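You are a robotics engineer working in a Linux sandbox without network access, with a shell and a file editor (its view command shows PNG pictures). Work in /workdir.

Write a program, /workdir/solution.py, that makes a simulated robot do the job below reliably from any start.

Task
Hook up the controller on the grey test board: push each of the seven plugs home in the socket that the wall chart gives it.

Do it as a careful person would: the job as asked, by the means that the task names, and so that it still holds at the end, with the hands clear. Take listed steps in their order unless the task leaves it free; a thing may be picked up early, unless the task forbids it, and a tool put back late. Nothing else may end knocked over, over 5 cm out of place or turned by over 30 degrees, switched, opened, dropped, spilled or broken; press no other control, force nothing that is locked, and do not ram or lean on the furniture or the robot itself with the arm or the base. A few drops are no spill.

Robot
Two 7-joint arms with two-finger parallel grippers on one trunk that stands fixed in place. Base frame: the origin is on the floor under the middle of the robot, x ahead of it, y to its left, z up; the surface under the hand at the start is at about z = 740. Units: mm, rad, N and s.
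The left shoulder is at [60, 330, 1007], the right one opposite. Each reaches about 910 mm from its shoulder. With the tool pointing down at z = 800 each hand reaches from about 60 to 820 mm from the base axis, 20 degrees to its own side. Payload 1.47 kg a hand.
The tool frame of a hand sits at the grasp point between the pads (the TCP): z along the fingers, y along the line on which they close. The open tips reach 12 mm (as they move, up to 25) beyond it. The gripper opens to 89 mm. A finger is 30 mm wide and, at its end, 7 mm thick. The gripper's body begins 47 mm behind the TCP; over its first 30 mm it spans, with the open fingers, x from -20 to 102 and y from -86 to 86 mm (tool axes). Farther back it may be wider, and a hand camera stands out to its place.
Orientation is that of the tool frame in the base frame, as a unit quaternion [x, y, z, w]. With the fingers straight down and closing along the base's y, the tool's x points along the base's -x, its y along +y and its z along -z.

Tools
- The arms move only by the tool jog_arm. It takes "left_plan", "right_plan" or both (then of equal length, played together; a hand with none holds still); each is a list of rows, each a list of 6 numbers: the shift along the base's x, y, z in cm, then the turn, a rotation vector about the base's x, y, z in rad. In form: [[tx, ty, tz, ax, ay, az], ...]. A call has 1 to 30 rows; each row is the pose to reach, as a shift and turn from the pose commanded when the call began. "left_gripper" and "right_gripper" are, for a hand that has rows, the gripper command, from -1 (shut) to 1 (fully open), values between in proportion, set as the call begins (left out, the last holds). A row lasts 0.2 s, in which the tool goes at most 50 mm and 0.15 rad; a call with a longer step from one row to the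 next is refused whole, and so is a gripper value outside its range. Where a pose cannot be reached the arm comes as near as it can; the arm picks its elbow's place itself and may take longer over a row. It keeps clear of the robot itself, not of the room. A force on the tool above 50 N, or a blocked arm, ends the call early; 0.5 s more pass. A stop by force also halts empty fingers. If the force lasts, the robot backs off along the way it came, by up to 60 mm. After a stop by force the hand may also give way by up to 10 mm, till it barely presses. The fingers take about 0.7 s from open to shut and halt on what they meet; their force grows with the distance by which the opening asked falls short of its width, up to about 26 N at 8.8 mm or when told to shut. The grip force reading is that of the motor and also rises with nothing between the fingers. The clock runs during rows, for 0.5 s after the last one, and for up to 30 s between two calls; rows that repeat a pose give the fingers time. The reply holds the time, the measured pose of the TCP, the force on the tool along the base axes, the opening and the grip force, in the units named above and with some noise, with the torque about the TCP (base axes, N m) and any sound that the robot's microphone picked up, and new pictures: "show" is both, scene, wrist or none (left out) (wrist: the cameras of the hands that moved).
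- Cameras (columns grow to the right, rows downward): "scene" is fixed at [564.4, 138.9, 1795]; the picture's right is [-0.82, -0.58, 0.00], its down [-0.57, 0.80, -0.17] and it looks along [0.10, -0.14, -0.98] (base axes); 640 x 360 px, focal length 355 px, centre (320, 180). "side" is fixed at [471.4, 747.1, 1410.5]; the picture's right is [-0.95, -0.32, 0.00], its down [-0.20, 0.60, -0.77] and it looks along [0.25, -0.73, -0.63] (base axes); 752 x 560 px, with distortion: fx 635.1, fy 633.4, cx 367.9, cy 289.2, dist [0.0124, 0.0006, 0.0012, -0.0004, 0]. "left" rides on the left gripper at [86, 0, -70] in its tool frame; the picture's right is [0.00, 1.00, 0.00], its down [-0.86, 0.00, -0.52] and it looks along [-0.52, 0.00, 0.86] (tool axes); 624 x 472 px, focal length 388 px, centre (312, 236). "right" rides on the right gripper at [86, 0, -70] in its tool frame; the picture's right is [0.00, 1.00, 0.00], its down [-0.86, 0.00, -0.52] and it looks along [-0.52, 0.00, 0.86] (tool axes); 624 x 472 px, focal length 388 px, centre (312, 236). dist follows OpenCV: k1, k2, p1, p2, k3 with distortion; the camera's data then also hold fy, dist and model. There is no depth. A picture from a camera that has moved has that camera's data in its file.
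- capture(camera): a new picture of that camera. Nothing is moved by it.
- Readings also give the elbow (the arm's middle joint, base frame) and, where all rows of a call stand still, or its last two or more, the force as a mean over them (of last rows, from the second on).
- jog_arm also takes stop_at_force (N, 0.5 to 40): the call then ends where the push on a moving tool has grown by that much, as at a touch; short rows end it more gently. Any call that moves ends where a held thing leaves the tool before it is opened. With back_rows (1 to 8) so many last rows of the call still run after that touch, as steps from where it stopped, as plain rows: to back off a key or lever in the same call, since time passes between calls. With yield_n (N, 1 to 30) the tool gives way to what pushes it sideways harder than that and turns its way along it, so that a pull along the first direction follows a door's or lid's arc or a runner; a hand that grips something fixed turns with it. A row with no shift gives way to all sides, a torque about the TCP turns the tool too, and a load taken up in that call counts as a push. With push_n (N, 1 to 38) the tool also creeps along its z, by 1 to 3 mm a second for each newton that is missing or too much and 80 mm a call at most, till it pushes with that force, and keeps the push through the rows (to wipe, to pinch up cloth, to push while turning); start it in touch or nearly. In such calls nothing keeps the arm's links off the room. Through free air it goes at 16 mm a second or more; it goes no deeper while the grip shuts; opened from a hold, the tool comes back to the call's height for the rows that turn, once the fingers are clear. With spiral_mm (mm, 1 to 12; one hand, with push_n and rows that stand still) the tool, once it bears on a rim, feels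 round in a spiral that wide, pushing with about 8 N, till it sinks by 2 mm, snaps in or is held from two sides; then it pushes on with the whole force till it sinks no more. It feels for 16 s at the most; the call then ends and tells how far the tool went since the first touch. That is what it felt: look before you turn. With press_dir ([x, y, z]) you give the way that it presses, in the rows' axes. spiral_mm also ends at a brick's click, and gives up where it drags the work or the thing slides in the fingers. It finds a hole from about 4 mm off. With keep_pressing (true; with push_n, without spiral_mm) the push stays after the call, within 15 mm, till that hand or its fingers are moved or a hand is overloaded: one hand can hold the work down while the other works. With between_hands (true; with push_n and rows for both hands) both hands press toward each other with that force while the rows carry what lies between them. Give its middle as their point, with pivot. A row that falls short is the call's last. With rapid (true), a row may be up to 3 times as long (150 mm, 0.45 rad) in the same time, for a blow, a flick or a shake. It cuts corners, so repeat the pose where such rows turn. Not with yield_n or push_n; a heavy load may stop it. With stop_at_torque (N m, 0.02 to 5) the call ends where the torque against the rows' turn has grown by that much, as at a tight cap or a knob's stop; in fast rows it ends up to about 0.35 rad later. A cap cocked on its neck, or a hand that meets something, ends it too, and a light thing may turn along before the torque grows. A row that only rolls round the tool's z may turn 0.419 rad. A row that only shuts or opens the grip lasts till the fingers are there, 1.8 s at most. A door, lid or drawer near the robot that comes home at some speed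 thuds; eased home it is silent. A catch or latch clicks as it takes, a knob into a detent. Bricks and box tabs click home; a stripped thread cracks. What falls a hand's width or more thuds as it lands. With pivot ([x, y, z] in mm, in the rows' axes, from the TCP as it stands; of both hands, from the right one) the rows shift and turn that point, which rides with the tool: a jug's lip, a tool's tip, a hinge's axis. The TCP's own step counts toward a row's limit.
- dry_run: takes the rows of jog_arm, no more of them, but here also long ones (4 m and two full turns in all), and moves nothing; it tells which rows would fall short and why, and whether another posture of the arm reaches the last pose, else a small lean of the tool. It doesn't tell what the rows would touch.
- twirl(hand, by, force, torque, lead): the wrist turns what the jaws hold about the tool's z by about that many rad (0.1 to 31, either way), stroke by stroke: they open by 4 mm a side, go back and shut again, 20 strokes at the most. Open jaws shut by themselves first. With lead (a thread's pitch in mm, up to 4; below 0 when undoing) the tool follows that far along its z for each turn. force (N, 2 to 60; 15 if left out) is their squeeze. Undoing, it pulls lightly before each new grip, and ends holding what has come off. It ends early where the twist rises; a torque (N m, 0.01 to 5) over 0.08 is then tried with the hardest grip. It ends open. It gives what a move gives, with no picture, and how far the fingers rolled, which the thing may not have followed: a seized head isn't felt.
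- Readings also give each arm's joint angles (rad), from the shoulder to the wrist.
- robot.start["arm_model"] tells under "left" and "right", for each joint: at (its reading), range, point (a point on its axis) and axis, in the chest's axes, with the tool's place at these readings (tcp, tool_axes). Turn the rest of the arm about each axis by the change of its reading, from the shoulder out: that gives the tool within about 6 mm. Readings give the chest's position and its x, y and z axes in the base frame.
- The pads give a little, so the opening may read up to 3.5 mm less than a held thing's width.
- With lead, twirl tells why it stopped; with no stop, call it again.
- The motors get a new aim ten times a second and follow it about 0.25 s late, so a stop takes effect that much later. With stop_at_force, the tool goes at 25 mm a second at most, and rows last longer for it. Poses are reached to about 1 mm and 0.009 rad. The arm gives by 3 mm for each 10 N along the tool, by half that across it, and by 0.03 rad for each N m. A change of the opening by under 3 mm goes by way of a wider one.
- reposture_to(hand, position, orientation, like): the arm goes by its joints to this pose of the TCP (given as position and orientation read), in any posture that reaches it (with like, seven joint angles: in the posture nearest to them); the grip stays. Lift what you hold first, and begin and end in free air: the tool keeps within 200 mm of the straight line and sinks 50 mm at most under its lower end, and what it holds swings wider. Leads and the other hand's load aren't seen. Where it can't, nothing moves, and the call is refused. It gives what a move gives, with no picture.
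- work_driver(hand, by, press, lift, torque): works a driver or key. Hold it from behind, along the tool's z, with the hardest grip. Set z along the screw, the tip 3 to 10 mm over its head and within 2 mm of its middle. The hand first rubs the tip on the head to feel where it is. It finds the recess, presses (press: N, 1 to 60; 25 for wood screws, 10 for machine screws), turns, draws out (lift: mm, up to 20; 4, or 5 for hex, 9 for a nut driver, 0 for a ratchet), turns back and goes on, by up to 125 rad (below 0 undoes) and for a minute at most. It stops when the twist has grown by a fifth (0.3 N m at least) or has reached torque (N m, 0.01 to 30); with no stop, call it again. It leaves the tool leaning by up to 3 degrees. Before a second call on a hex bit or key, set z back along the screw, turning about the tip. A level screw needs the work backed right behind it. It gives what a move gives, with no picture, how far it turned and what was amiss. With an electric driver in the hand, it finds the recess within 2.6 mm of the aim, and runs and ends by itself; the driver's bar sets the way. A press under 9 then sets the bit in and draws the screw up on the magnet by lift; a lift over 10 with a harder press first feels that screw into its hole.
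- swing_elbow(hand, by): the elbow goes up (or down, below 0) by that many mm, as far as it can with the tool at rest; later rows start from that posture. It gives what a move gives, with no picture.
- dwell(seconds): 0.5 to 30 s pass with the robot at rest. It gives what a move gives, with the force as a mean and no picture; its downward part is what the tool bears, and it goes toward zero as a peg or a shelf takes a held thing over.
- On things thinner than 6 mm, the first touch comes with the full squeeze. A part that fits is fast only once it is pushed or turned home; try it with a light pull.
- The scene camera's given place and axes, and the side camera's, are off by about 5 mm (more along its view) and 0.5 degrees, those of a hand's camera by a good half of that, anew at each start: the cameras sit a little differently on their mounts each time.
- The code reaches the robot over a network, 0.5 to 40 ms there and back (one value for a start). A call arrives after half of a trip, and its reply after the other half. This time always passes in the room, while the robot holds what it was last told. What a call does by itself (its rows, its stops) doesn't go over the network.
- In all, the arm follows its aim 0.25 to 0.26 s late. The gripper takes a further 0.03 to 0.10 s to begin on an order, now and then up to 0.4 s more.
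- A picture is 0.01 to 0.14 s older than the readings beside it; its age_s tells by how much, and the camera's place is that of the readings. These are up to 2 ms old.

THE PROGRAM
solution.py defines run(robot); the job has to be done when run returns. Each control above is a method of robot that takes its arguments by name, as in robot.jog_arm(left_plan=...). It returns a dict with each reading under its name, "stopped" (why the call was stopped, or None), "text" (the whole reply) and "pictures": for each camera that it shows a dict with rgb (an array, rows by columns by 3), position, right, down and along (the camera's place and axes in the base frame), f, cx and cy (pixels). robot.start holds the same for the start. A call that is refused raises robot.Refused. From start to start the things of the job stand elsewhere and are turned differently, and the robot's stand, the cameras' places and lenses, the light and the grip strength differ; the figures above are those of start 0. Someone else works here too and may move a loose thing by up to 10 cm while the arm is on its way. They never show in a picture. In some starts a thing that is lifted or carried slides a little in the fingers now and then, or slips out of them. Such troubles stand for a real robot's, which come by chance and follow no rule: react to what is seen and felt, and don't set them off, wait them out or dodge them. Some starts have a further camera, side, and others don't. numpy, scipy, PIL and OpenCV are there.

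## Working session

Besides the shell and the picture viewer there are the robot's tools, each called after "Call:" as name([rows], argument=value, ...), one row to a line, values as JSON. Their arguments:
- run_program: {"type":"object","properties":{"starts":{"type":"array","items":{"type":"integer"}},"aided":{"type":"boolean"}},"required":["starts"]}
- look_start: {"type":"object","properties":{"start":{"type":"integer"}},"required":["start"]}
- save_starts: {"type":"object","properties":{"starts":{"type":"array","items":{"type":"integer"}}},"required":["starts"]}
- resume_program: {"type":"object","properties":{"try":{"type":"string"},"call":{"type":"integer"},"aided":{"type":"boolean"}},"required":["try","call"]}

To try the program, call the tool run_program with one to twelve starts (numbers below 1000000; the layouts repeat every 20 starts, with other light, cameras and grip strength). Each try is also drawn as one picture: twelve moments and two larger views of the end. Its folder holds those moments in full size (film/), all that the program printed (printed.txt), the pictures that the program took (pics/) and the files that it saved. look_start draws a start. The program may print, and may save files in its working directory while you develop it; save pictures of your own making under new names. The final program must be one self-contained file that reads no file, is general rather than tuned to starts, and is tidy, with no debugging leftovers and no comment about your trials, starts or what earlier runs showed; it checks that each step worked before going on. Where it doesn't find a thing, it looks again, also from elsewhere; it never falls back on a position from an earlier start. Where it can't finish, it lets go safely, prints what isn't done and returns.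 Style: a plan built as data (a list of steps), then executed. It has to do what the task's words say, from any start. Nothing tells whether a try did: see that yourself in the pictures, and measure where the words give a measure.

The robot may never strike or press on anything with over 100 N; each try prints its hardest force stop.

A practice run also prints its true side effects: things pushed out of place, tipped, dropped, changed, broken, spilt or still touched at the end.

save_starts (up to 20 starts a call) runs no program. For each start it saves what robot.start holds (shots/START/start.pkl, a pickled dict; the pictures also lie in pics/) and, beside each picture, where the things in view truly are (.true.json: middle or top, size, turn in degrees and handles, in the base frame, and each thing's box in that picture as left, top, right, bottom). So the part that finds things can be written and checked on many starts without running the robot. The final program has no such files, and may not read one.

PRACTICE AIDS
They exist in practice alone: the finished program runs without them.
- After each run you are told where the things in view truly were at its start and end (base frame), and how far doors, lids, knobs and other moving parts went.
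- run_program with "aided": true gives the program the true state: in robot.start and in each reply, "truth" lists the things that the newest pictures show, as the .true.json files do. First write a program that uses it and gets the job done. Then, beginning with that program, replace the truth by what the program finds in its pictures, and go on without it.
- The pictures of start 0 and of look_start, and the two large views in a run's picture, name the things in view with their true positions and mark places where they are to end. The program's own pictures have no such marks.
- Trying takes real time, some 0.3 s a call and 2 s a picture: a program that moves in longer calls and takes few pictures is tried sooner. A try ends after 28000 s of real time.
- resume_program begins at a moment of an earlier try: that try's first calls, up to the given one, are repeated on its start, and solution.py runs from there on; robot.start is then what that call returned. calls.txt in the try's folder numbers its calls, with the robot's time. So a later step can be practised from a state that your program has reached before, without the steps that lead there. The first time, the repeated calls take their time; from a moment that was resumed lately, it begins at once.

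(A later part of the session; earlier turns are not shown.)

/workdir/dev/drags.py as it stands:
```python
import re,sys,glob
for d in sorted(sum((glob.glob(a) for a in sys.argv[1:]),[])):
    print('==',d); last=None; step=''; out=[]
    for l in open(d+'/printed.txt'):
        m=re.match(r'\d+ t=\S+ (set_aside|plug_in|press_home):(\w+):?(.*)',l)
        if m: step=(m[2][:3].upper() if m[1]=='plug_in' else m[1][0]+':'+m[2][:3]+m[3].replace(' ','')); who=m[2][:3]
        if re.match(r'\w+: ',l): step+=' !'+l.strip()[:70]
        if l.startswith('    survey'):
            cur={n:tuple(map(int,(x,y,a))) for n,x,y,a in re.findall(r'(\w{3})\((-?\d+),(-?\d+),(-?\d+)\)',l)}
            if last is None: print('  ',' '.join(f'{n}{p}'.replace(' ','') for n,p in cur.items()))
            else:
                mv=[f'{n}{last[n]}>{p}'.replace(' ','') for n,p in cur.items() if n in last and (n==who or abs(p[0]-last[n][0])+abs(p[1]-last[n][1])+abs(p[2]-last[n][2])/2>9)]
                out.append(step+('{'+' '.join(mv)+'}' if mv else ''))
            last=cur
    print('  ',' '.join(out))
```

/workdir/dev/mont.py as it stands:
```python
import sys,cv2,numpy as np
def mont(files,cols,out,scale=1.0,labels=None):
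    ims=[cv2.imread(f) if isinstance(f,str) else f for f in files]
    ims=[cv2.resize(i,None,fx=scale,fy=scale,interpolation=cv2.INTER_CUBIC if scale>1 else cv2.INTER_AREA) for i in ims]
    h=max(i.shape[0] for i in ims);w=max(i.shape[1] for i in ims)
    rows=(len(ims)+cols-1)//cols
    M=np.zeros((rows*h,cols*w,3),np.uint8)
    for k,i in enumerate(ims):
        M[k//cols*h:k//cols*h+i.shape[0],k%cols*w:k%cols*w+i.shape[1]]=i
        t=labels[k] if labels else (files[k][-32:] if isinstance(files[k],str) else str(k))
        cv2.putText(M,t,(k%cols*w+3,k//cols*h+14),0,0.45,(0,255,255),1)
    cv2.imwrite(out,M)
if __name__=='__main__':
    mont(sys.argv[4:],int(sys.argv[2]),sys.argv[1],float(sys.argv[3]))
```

```bash
cd /workdir && python dev/drags.py 'runs/011*' | fold -w 220; grep -n "push\|plug_in\|press_home\|grip\|held\|sight" runs/011_start21/printed.txt | grep -v PLAN | head -70
```

```text
== runs/011_start21
   bla(-38,-170,4) blu(-117,-57,10) gre(-84,39,-10) ora(-83,-94,-10) pur(-101,-9,12) red(-86,174,11) yel(-68,102,-2)
   GRE RED{yel(-67,103,-3)>(-62,107,-1)} YEL !plug_in: the yellow plug is not between the fingers{yel(-62,107,-1)>(-45,103,1)} ORA{bla(-38,-169,4)>(-45,-170,7)} PUR BLA !plug_in: the black plug is not where it was{bla(-4
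6,-170,7)>(-47,-170,1)} BLU{blu(-117,-55,19)>(-172,-74,19)} BLU YEL !plug_in: the fingers could not slide up to the yellow plug{yel(-45,103,2)>(-33,110,23)} BLA !plug_in: the black plug is not where it was{bla(-46,-169,3
)>(-45,-170,-1)} YEL !plug_in: the fingers could not slide up to the yellow plug{yel(-32,110,22)>(-25,107,7)} BLA !plug_in: the black plug is not where it was{bla(-46,-170,7)>(-26,109,179)} YEL !plug_in: the fingers coul
d not slide up to the yellow plug{bla(-26,109,179)>(-26,107,-163) yel(-26,107,8)>(-25,110,9)} s:bla[-50,0,0] !set_aside: a finger met something beside the black plug{bla(-26,107,-163)>(-26,112,-171)} p:red{bla(-26,112,-1
71)>(-27,108,-161)} YEL !plug_in: the fingers could not slide up to the yellow plug{yel(-26,111,11)>(-23,113,11)} s:bla[-50,0,0] !set_aside: the fingers could not slide up to the black plug{bla(-24,110,-162)>(-22,119,-17
1)} YEL !plug_in: the fingers could not slide up to the yellow plug{bla(-22,119,-171)>(-45,-170,7) yel(-22,118,10)>(-23,120,17)} BLA !plug_in: the black plug is not where it was{bla(-45,-170,7)>(-24,122,-169)} YEL !plug_
in: the fingers could not slide up to the yellow plug{bla(-24,122,-169)>(-22,119,-160) yel(-23,118,12)>(-23,115,-5)} s:bla[-50,0,0] !set_aside: the fingers could not slide up to the black plug{bla(-22,119,-160)>(-45,-170
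,8) yel(-23,115,-5)>(-23,125,19)}
== runs/011_start22
   bla(-106,-168,6) blu(-74,-26,-2) gre(-96,65,-11) ora(-126,-103,-2) pur(-132,-13,9) red(-124,182,3) yel(-92,125,1)
   GRE RED YEL{yel(-93,124,-10)>(-172,112,-41)} GRE{gre(-72,124,9)>(-68,122,14)} GRE !plug_in: the green plug is not where it was{gre(-68,122,14)>(-61,125,9)} YEL{gre(-61,125,9)>(-97,151,29) yel(-172,112,-41)>(-131,80,-3
2)} YEL{gre(-97,151,29)>(-92,152,36)} ORA{bla(-107,-167,6)>(-92,-153,-11)} PUR BLA BLU !plug_in: the blue plug would not go into socket 7{blu(-80,-29,-2)>(-80,-28,-1)} GRE{gre(-92,152,35)>(-109,142,37)} GRE{gre(-109,142,
37)>(-154,101,2)} GRE BLU
== runs/011_start28
   bla(-56,-139,1) blu(-68,-69,10) gre(-106,57,-9) ora(-117,-111,-4) pur(-82,-19,13) red(-87,171,-2) yel(-62,113,-3)
   GRE RED{yel(-61,113,-2)>(-52,114,0)} YEL !plug_in: a finger met something beside the yellow plug{yel(-52,114,0)>(-52,114,1)} p:red p:red p:red p:red p:red ORA p:red p:red PUR BLA{bla(-56,-138,-1)>(-55,-138,-5)} BLA !p
lug_in: the black plug is not where it was{bla(-55,-138,-5)>(-53,-138,-3)} BLU{blu(-68,-69,9)>(-68,-67,11)} p:red BLU{blu(-67,-67,11)>(-62,-65,11)} p:red BLU{bla(-54,-138,-3)>(-41,123,-172)} YEL !plug_in: a finger met so
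mething beside the yellow plug{yel(-39,119,6)>(-38,119,6)} s:bla[-50,0,0] !set_aside: a finger met something beside the black plug{bla(-34,123,-171)>(-39,122,-174)} YEL !plug_in: the fingers could not slide up to the yel
low plug{bla(-39,122,-174)>(-31,120,-166) yel(-38,119,7)>(-34,121,8)} s:bla[-50,0,0] !set_aside: a finger met something beside the black plug{bla(-31,120,-166)>(-28,124,-173)} YEL !plug_in: the fingers could not slide up
 to the yellow plug{bla(-28,124,-173)>(-27,116,-169) yel(-33,121,8)>(-34,119,6)} s:bla[-50,0,0] !set_aside: a finger met something beside the black plug{bla(-27,116,-169)>(-34,115,-165)} YEL !plug_in: the fingers could n
ot slide up to the yellow plug{bla(-34,115,-165)>(-32,122,-172) yel(-33,119,6)>(-34,118,7)} s:bla[-50,0,0] !set_aside: a finger met something beside the black plug{bla(-32,122,-172)>(-28,121,177)} YEL !plug_in: the finge
rs could not slide up to the yellow plug{bla(-28,121,177)>(-33,123,-172) yel(-34,118,5)>(-34,118,7)} s:bla[-50,0,0] !set_aside: a finger met something beside the black plug{bla(-33,123,-172)>(-28,116,-164)} p:red{bla(-28
,116,-164)>(-35,122,-172)} YEL !plug_in: a finger met something beside the yellow plug{bla(-35,122,-172)>(-29,118,-167) yel(-34,118,8)>(-34,118,7)} s:bla[-50,0,0] !set_aside: a finger met something beside the black plug{
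bla(-29,118,-167)>(-34,122,-171)}
== runs/011_start36
   bla(-99,-177,3) blu(-133,-64,8) gre(-91,49,-6) ora(-76,-88,-7) pur(-73,-13,0) red(-115,139,2) yel(-97,93,-6)
   GRE RED{red(-115,138,3)>(-90,133,33)} RED !plug_in: a finger met something beside the red plug{red(-90,133,33)>(-91,133,33)} YEL{yel(-96,92,-6)>(-82,88,-5)} YEL ORA{bla(-98,-178,3)>(-62,-144,-52)} PUR{bla(-62,-144,-52
)>(-55,-116,-63) blu(-133,-65,8)>(-99,-80,-5)} BLA !plug_in: the left hand did not get there (out of reach){bla(-55,-116,-63)>(-55,-116,-61)} BLU{blu(-99,-81,-5)>(-169,-69,13)} PUR !plug_in: the purple plug is not where 
it was p:pur BLU RED !plug_in: the red plug is not between the fingers{red(-93,136,29)>(-112,129,-2)} BLA RED{red(-112,129,0)>(-128,127,11)} RED p:red p:red p:red p:red p:red p:red p:red p:red p:red p:red p:red p:red p:r
ed p:red
10:41 t=62.2 plug_in:green:1
11:    grip 47 Grip(entry=-11, along=-11, height=2.8) [-83.63  39.61 -10.61]
12:    held 51 left gap 14.2 in_hand [-10.21   0.    21.92] tipz 2.7
13:    sight 54 [ 0.34 -0.68 -0.  ]
14:    push 57 True [13.9 -0.8  0.1] snap  | [13.6 -0.7 -0.2]  
16:61 t=97.5 plug_in:red:2
17:    grip 63 Grip(entry=-11, along=-11, height=2.8) [-85.5  174.8   10.51]
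18:    held 67 left gap 22.0 in_hand [-10.26   0.    21.63] tipz 3.4
19:    sight 70 [ 0.16 -0.91 -0.  ]
20:    push 73 True [15.3  0.  -0.2] snap  | [15.   0.2 -0.4]  
22:77 t=125.1 plug_in:yellow:3
23:    grip 79 Grip(entry=-75, along=-15, height=6.5) [-67.87 103.02  -2.3 ]
24:plug_in: the yellow plug is not between the fingers
29:90 t=152.3 plug_in:orange:4
30:    grip 92 Grip(entry=-11, along=-11, height=2.8) [-81.81 -93.3   -9.5 ]
31:    held 96 left gap 13.9 in_hand [-11.75   0.    21.75] tipz 2.6
32:    sight 99 [-0.05 -0.52 -0.  ]
33:    push 102 True [16.5 -0.4  0.1] snap  | [16.2 -0.2 -0.2]  
37:110 t=185.4 plug_in:purple:5
38:    grip 112 Grip(entry=-11, along=-11, height=2.8) [-100.38   -8.86   12.09]
39:    held 116 left gap 14.3 in_hand [-10.64   0.    22.  ] tipz 2.8
40:    sight 119 [ 0.29 -0.68 -0.  ]
41:    push 122 True [15.4 -0.6  1. ] snap  | [15.  -0.5  0.7]  
45:130 t=216.8 plug_in:black:6
46:plug_in: the black plug is not where it was
50:138 t=229.0 plug_in:blue:7
51:    grip 140 Grip(entry=-55, along=-15, height=6.5) [-116.64  -54.46   19.83]
52:    held 145 right gap 14.0 in_hand [-15.07   0.    25.45] tipz 6.2
56:154 t=253.3 plug_in:blue:7
57:    grip 156 Grip(entry=-11, along=-11, height=2.8) [-172.35  -74.63   18.24]
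58:    held 160 right gap 14.1 in_hand [-11.74   0.    22.03] tipz 2.7
59:    sight 163 [-0.59 -0.27 -0.  ]
60:    push 166 True [16.1 -0.3  0.1] snap  | [15.8 -0.4 -0.2]  
63:172 t=284.2 plug_in:yellow:3
64:    grip 178 Grip(entry=-65, along=-15, height=6.5) [-44.72 103.48   0.31]
65:plug_in: the fingers could not slide up to the yellow plug
69:186 t=309.6 plug_in:black:6
70:plug_in: the black plug is not where it was
74:194 t=321.9 plug_in:yellow:3
75:    grip 200 Grip(entry=-75, along=-15, height=6.5) [-35.09 103.67   3.9 ]
76:plug_in: the fingers could not slide up to the yellow plug
82:212 t=352.9 plug_in:black:6
83:plug_in: the black plug is not where it was
90:230 t=380.1 plug_in:yellow:3
91:    grip 232 Grip(entry=-65, along=-15, height=6.5) [-26.03 106.98   7.  ]
92:plug_in: the fingers could not slide up to the yellow plug
98:    grip 244 Grip(entry=0, along=-11, height=6.5) [-22.84 111.98 179.37]
103:251 t=412.0 press_home:red
104:    held 255 left gap 22.0 in_hand [-13.44   0.    19.03] tipz 13.8
105:    push 260 True [1.  0.2 0. ]   | [1.  0.2 0. ]  
108:266 t=437.6 plug_in:yellow:3
109:    grip 268 Grip(entry=-75, along=-15, height=6.5) [-26.26 110.71   9.72]
110:plug_in: the fingers could not slide up to the yellow plug
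116:    grip 280 Grip(entry=65, along=-11, height=6.5) [ -20.86  110.87 -159.34]
122:290 t=475.5 plug_in:yellow:3
123:    grip 292 Grip(entry=-75, along=-15, height=6.5) [-21.66 119.34  14.46]
124:plug_in: the fingers could not slide up to the yellow plug
130:304 t=497.2 plug_in:black:6
131:plug_in: the black plug is not where it was
139:324 t=523.6 plug_in:yellow:3
140:    grip 326 Grip(entry=-65, along=-15, height=6.5) [-23.71 119.64  15.5 ]
141:plug_in: the fingers could not slide up to the yellow plug
146:    grip 336 Grip(entry=65, along=-11, height=6.5) [ -20.9   117.65 -152.47]
```

```bash
cd /workdir && grep -v "search" runs/011_start36/printed.txt | head -120 | cut -c1-200
```

```text
0 t=0.0 find_sockets:None
6 t=7.7 read_chart:None
10 t=16.3 calibrate:left
     left [697.56  89.53 763.8 ] -0.12 [-1.73 -1.86 -0.08]
22 t=33.2 calibrate:right
     right [697.34  90.82 764.  ] -0.22 [ 0.51 -3.21 -4.43]
39 t=59.2 survey:None
    survey 41 home [] unl {} bla(-99,-177,3) blu(-133,-64,8) gre(-91,49,-6) ora(-76,-88,-7) pur(-73,-13,0) red(-115,139,2) yel(-97,93,-6)
    PLAN plug_in:green:1 plug_in:red:2 plug_in:yellow:3 plug_in:orange:4 plug_in:purple:5 plug_in:black:6 plug_in:blue:7
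41 t=61.4 plug_in:green:1
    grip 47 Grip(entry=-11, along=-11, height=2.8) [-89.95  47.08  -6.63]
    held 51 left gap 13.6 in_hand [-12.05   0.    21.  ] tipz 1.6
    sight 54 [ 0.56  0.55 -0.  ]
    push 57 True [17.5 -0.4  1.2] snap  | [17.3 -0.4  1. ]  
    survey 61 home ['gre'] unl {} bla(-98,-178,4) blu(-133,-65,8) ora(-75,-89,-6) pur(-72,-15,0) red(-115,138,3) yel(-96,92,-6)
61 t=98.3 plug_in:red:2
    grip 63 Grip(entry=65, along=-11, height=6.5) [-114.97  137.21    2.76]
    held 68 left gap 22.8 in_hand [-11.72   0.    27.05] tipz 8.6
    survey 75 home ['gre'] unl {} bla(-98,-179,3) blu(-132,-66,7) ora(-74,-89,-7) pur(-72,-15,-0) red(-90,133,33) yel(-96,92,-5)
    PLAN plug_in:red:2 plug_in:yellow:3 plug_in:orange:4 plug_in:purple:5 plug_in:black:6 plug_in:blue:7
75 t=126.2 plug_in:red:2
    grip 77 Grip(entry=40, along=-11, height=6.5) [-90.74 132.76  31.44]
plug_in: a finger met something beside the red plug
80 t=138.2 let_go:left
    survey 84 home ['gre'] unl {} bla(-98,-178,3) blu(-133,-65,8) ora(-75,-89,-6) pur(-72,-15,1) red(-91,133,33) yel(-96,92,-6)
    PLAN plug_in:yellow:3 plug_in:orange:4 plug_in:purple:5 plug_in:black:6 plug_in:blue:7 plug_in:red:2
84 t=143.1 plug_in:yellow:3
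    grip 86 Grip(entry=15, along=-11, height=6.5) [-96.93  91.17  -5.59]
    held 91 left gap 22.6 in_hand [-11.19   0.    24.9 ] tipz 6.5
    survey 98 home ['gre'] unl {} bla(-98,-178,4) blu(-133,-65,8) ora(-75,-89,-6) pur(-72,-15,1) red(-93,134,29) yel(-82,88,-5)
    PLAN plug_in:yellow:3 plug_in:orange:4 plug_in:purple:5 plug_in:black:6 plug_in:blue:7 plug_in:red:2
98 t=163.8 plug_in:yellow:3
    grip 100 Grip(entry=-11, along=-11, height=2.8) [-82.21  87.89  -4.59]
    held 104 left gap 21.9 in_hand [-11.89   0.    20.77] tipz 2.4
    sight 107 [ 0.78  0.49 -0.  ]
    push 110 True [14.5  0.6  0.5] snap  | [14.3  0.5  0.2]  
    survey 114 home ['gre', 'yel'] unl {} bla(-98,-178,3) blu(-133,-65,8) ora(-75,-89,-6) pur(-72,-15,1) red(-93,134,30)
114 t=191.7 plug_in:orange:4
    grip 116 Grip(entry=-11, along=-11, height=2.8) [-74.01 -88.48  -5.26]
    held 120 left gap 14.1 in_hand [-12.79   0.    21.89] tipz 2.5
    sight 123 [ 0.52  0.57 -0.  ]
    push 126 True [17.1 -1.9  0.1] snap  | [16.8 -1.8 -0.1]  
    survey 130 home ['gre', 'ora', 'yel'] unl {} bla(-62,-144,-52) blu(-133,-65,8) pur(-69,-15,-1) red(-93,134,29)
    PLAN plug_in:purple:5 plug_in:black:6 plug_in:blue:7 plug_in:red:2
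130 t=219.1 plug_in:purple:5
    grip 132 Grip(entry=-19, along=-19, height=2.8) [-72.43 -14.96   0.24]
    held 136 left gap 13.8 in_hand [-19.3    0.    21.06] tipz 1.7
    sight 139 [-0.67  0.75 -0.  ]
    push 142 True [16.4 -0.1  1.6] snap  | [16.2  0.1  1.4]  
    survey 146 home ['gre', 'ora', 'pur', 'yel'] unl {} bla(-55,-116,-63) blu(-99,-80,-5) red(-94,134,29)
    PLAN plug_in:black:6 plug_in:blue:7 plug_in:red:2
146 t=250.1 plug_in:black:6
    grip 148 Grip(entry=30, along=-11, height=6.5) [ -54.77 -112.23  -64.01]
plug_in: the left hand did not get there (out of reach)
149 t=256.2 let_go:left
    survey 152 home ['gre', 'ora', 'pur', 'yel'] unl {} bla(-55,-116,-61) blu(-99,-81,-5) red(-94,133,29)
    PLAN plug_in:blue:7 plug_in:red:2 plug_in:black:6
152 t=259.6 plug_in:blue:7
    grip 158 Grip(entry=-70, along=-15, height=6.5) [-99.03 -78.71  -4.3 ]
    held 163 right gap 13.7 in_hand [-15.2   0.   25.1] tipz 5.9
    survey 172 home ['gre', 'ora', 'yel'] unl {} bla(-56,-112,-60) blu(-169,-69,13) pur(-168,-72,-178) red(-93,135,29)
    PLAN plug_in:purple:5 plug_in:blue:7 plug_in:red:2 plug_in:black:6
172 t=291.7 plug_in:purple:5
plug_in: the purple plug is not where it was
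178 t=299.4 let_go:left
    survey 180 home ['gre', 'ora', 'yel'] unl {'purple': np.float64(-11.5)} bla(-54,-115,-58) blu(-169,-71,13) red(-93,134,29)
    PLAN press_home:purple plug_in:blue:7 plug_in:red:2 plug_in:black:6
180 t=301.4 press_home:purple
    held 184 left gap 14.2 in_hand [-13.79   0.    19.64] tipz 14.3
    push 189 True [ 1.8  0.  -0.7]   | [ 1.6  0.1 -0.7]  
    survey 193 home ['gre', 'ora', 'pur', 'yel'] unl {} bla(-54,-115,-59) blu(-169,-70,14) red(-93,134,29)
193 t=324.4 plug_in:blue:7
    grip 199 Grip(entry=-19, along=-19, height=2.8) [-169.75  -69.32   13.53]
    held 203 right gap 14.1 in_hand [-19.99   0.    21.4 ] tipz 2.2
    sight 206 [ 0.26 -0.7  -0.  ]
    push 209 True [16.   0.3 -0.4] snap  | [15.7  0.2 -0.7]  
    survey 213 home ['blu', 'gre', 'ora', 'pur', 'yel'] unl {} bla(-54,-114,-59) red(-93,136,29)
213 t=357.7 plug_in:red:2
    grip 219 Grip(entry=-75, along=-15, height=6.5) [-93.25 133.12  27.71]
plug_in: the red plug is not between the fingers
224 t=383.8 let_go:left
    survey 228 home ['blu', 'gre', 'ora', 'pur', 'yel'] unl {} bla(-53,-115,-58) red(-112,129,-2)
    PLAN plug_in:black:6 plug_in:red:2
228 t=388.7 plug_in:black:6
    grip 230 Grip(entry=-8, along=-8, height=6.5) [ -54.68 -111.86  -61.69]
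    held 234 left gap 17.2 in_hand [-10.05   0.    25.38] tipz 6.0
    sight 237 [ 0.   -0.54  0.  ]
    push 240 False [ 9.4 -1.   0.3]   | [ 4.7 -0.5  0.2]  nostop
    push 245 True [ 1.3 -0.2  0.3]   | [ 0.7 -0.1  0.2]  
    survey 249 home ['bla', 'blu', 'gre', 'ora', 'pur', 'yel'] unl {} red(-112,129,0)
249 t=431.5 plug_in:red:2
    grip 251 Grip(entry=-45, along=-15, height=6.5) [-112.62  128.45   -2.08]
    held 256 left gap 22.0 in_hand [-16.     0.    25.52] tipz 7.1
    survey 263 home ['bla', 'blu', 'gre', 'ora', 'pur', 'yel'] unl {} red(-128,127,11)
    PLAN plug_in:red:2
263 t=451.2 plug_in:red:2
    grip 265 Grip(entry=-19, along=-19, height=2.8) [-126.41  123.19   10.53]
    held 269 left gap 22.5 in_hand [-18.16   0.    21.22] tipz 2.9
    sight 272 [ 3.38 -0.87  0.  ]
    push 275 False [10.1  0.5 -2.1]   | [ 4.   1.  -5.8]  nostop
    push 278 False [ 9.9  0.3 -3. ]   | [ 3.3  0.9 -7.8]  nostop
    push 281 True [18.8  0.5 -1.9] snap  | [18.5  0.5 -2.1]  
    survey 285 home ['bla', 'blu', 'gre', 'ora', 'pur', 'yel'] unl {'red': np.float64(-13.2)} 
    PLAN press_home:red
285 t=495.6 press_home:red
    held 289 left gap 22.0 in_hand [-15.58   0.    17.73] tipz 12.4
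    push 294 True [ 1.9  0.2 -1.1]   | [ 1.7  0.2 -1.2]  
    survey 298 home ['bla', 'blu', 'gre', 'ora', 'pur', 'yel'] unl {'red': np.float64(-13.2)} 
    PLAN press_home:red
298 t=517.6 press_home:red
    held 302 left gap 22.2 in_hand [-15.07   0.    18.83] tipz 13.4
    push 307 True [12.6 -0.3 -4.7]   | [12.4 -0.3 -4.6]  
    survey 311 home ['bla', 'blu', 'gre', 'ora', 'pur', 'yel'] unl {'red': np.float64(-13.9)} 
    PLAN press_home:red
311 t=541.4 press_home:red
    held 315 left gap 22.4 in_hand [-15.36   0.    18.4 ] tipz 13.0
    push 320 True [ 2.9  0.  -1.5]   | [ 2.6  0.  -1.6]  
    survey 324 home ['bla', 'blu', 'gre', 'ora', 'pur', 'yel'] unl {'red': np.float64(-14.2)} 
    PLAN press_home:red
324 t=564.4 press_home:red
```

```bash
cd /workdir && cat > dev/pushes.py <<'EOF'
import re,sys,glob
from collections import defaultdict
st=defaultdict(list)
for d in sorted(sum((glob.glob(a) for a in sys.argv[1:]),[])):
    first=False
    for l in open(d+'/printed.txt'):
        m=re.match(r'\s+held \d+ \w+ gap (\S+) in_hand \[\s*(\S+)\s+\S+\s+(\S+?)\s*\] tipz (\S+)',l)
        if m: key=(int(round(float(m[2])/4)*4),'hi' if 4.8<float(m[4])<10 else 'lo' if float(m[4])<10 else 'seated'); first=True
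        if l.startswith('    push') and first:
            st[key].append('snap' in l); first=False
for k in sorted(st): print(k,sum(st[k]),len(st[k]))
EOF
python dev/pushes.py 'runs/009*' 'runs/010*' 'runs/011*'; python dev/mont.py /tmp/m.png 3 0.85 runs/011_start22/c204*.jpg runs/011_start22/c206*.jpg runs/011_start22/c290*.jpg runs/011_start21/c079*.jpg runs/011_start21/c132*.jpg runs/011_start21/c136*.jpg; ls runs/011_start21/c1[2-4]*
```

```text
(-20, 'hi') 1 1
(-20, 'lo') 3 5
(-16, 'seated') 0 22
(-12, 'hi') 2 3
(-12, 'lo') 54 55
(-12, 'seated') 0 4
(-8, 'hi') 1 1
(-8, 'lo') 22 22
runs/011_start21/c126_left.jpg
runs/011_start21/c128_left.jpg
runs/011_start21/c130_left.jpg
runs/011_start21/c136_right.jpg
runs/011_start21/c138_right.jpg
runs/011_start21/c140_right.jpg
runs/011_start21/c146_right.jpg[ WARN:0@0.040] global loadsave.cpp:275 findDecoder imread_('runs/011_start21/c132*.jpg'): can't open/read file: check file path/integrity
Traceback (most recent call last):
  File "/workdir/dev/mont.py", line 14, in <module>
    mont(sys.argv[4:],int(sys.argv[2]),sys.argv[1],float(sys.argv[3]))
    ~~~~^^^^^^^^^^^^^^^^^^^^^^^^^^^^^^^^^^^^^^^^^^^^^^^^^^^^^^^^^^^^^^
  File "/workdir/dev/mont.py", line 4, in mont
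    ims=[cv2.resize(i,None,fx=scale,fy=scale,interpolation=cv2.INTER_CUBIC if scale>1 else cv2.INTER_AREA) for i in ims]
         ~~~~~~~~~~^^^^^^^^^^^^^^^^^^^^^^^^^^^^^^^^^^^^^^^^^^^^^^^^^^^^^^^^^^^^^^^^^^^^^^^^^^^^^^^^^^^^^^^
cv2.error: OpenCV(4.12.0) /io/opencv/modules/imgproc/src/resize.cpp:4208: error: (-215:Assertion failed) !ssize.empty() in function 'resize'
```

View /tmp/m.png

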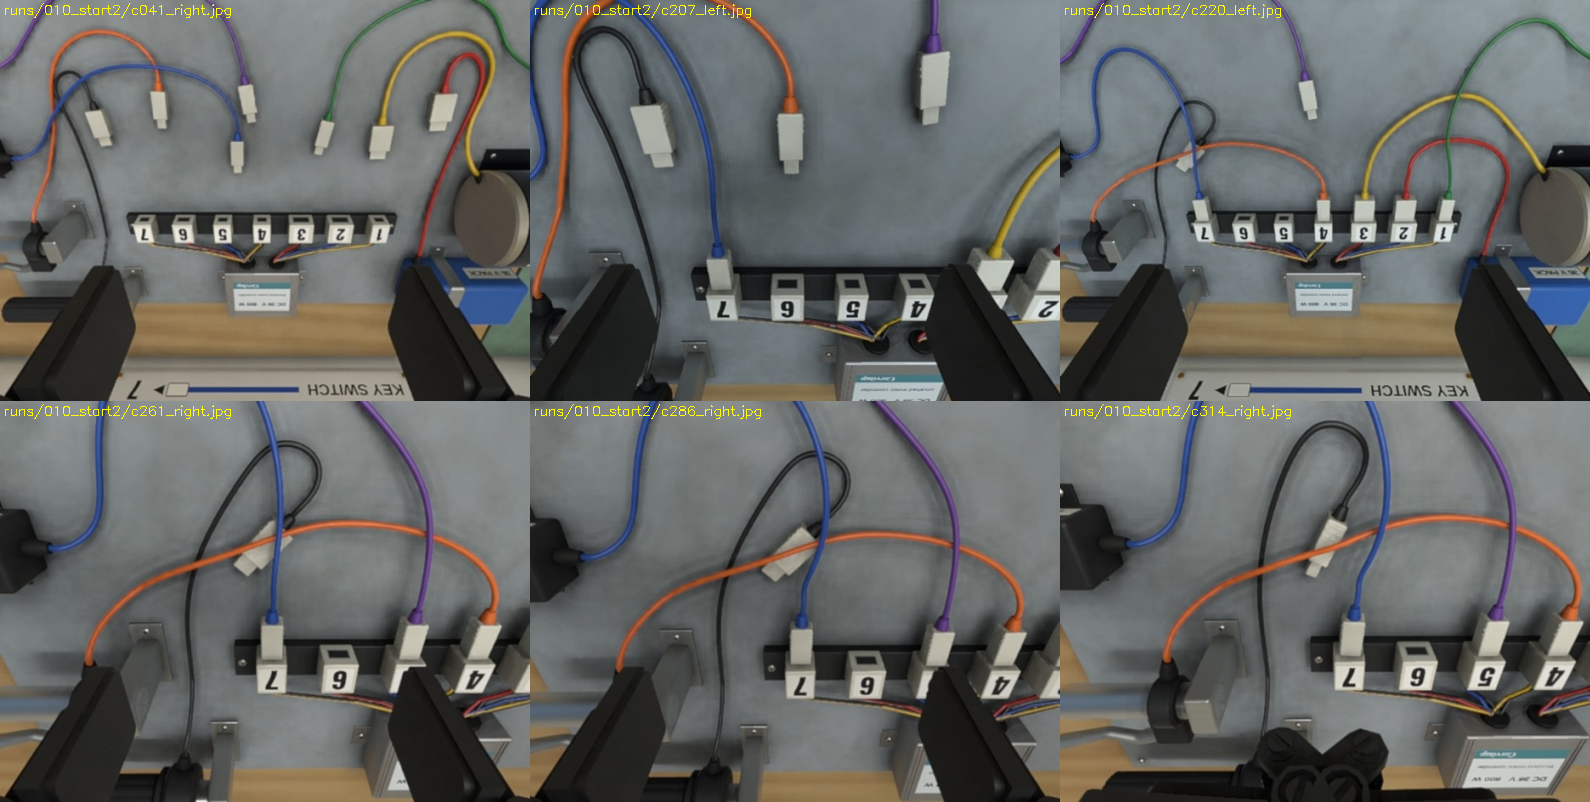

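```bash
cd /workdir && python dev/mont.py /tmp/m.png 3 0.85 runs/011_start22/c204*.jpg runs/011_start22/c206*.jpg runs/011_start22/c290*.jpg runs/011_start21/c079*.jpg runs/011_start21/c130*.jpg runs/011_start21/c136*.jpg runs/011_start36/c237*.jpg runs/011_start36/c249*.jpg runs/011_start36/c467*.jpg
```

```text
(no output)
```

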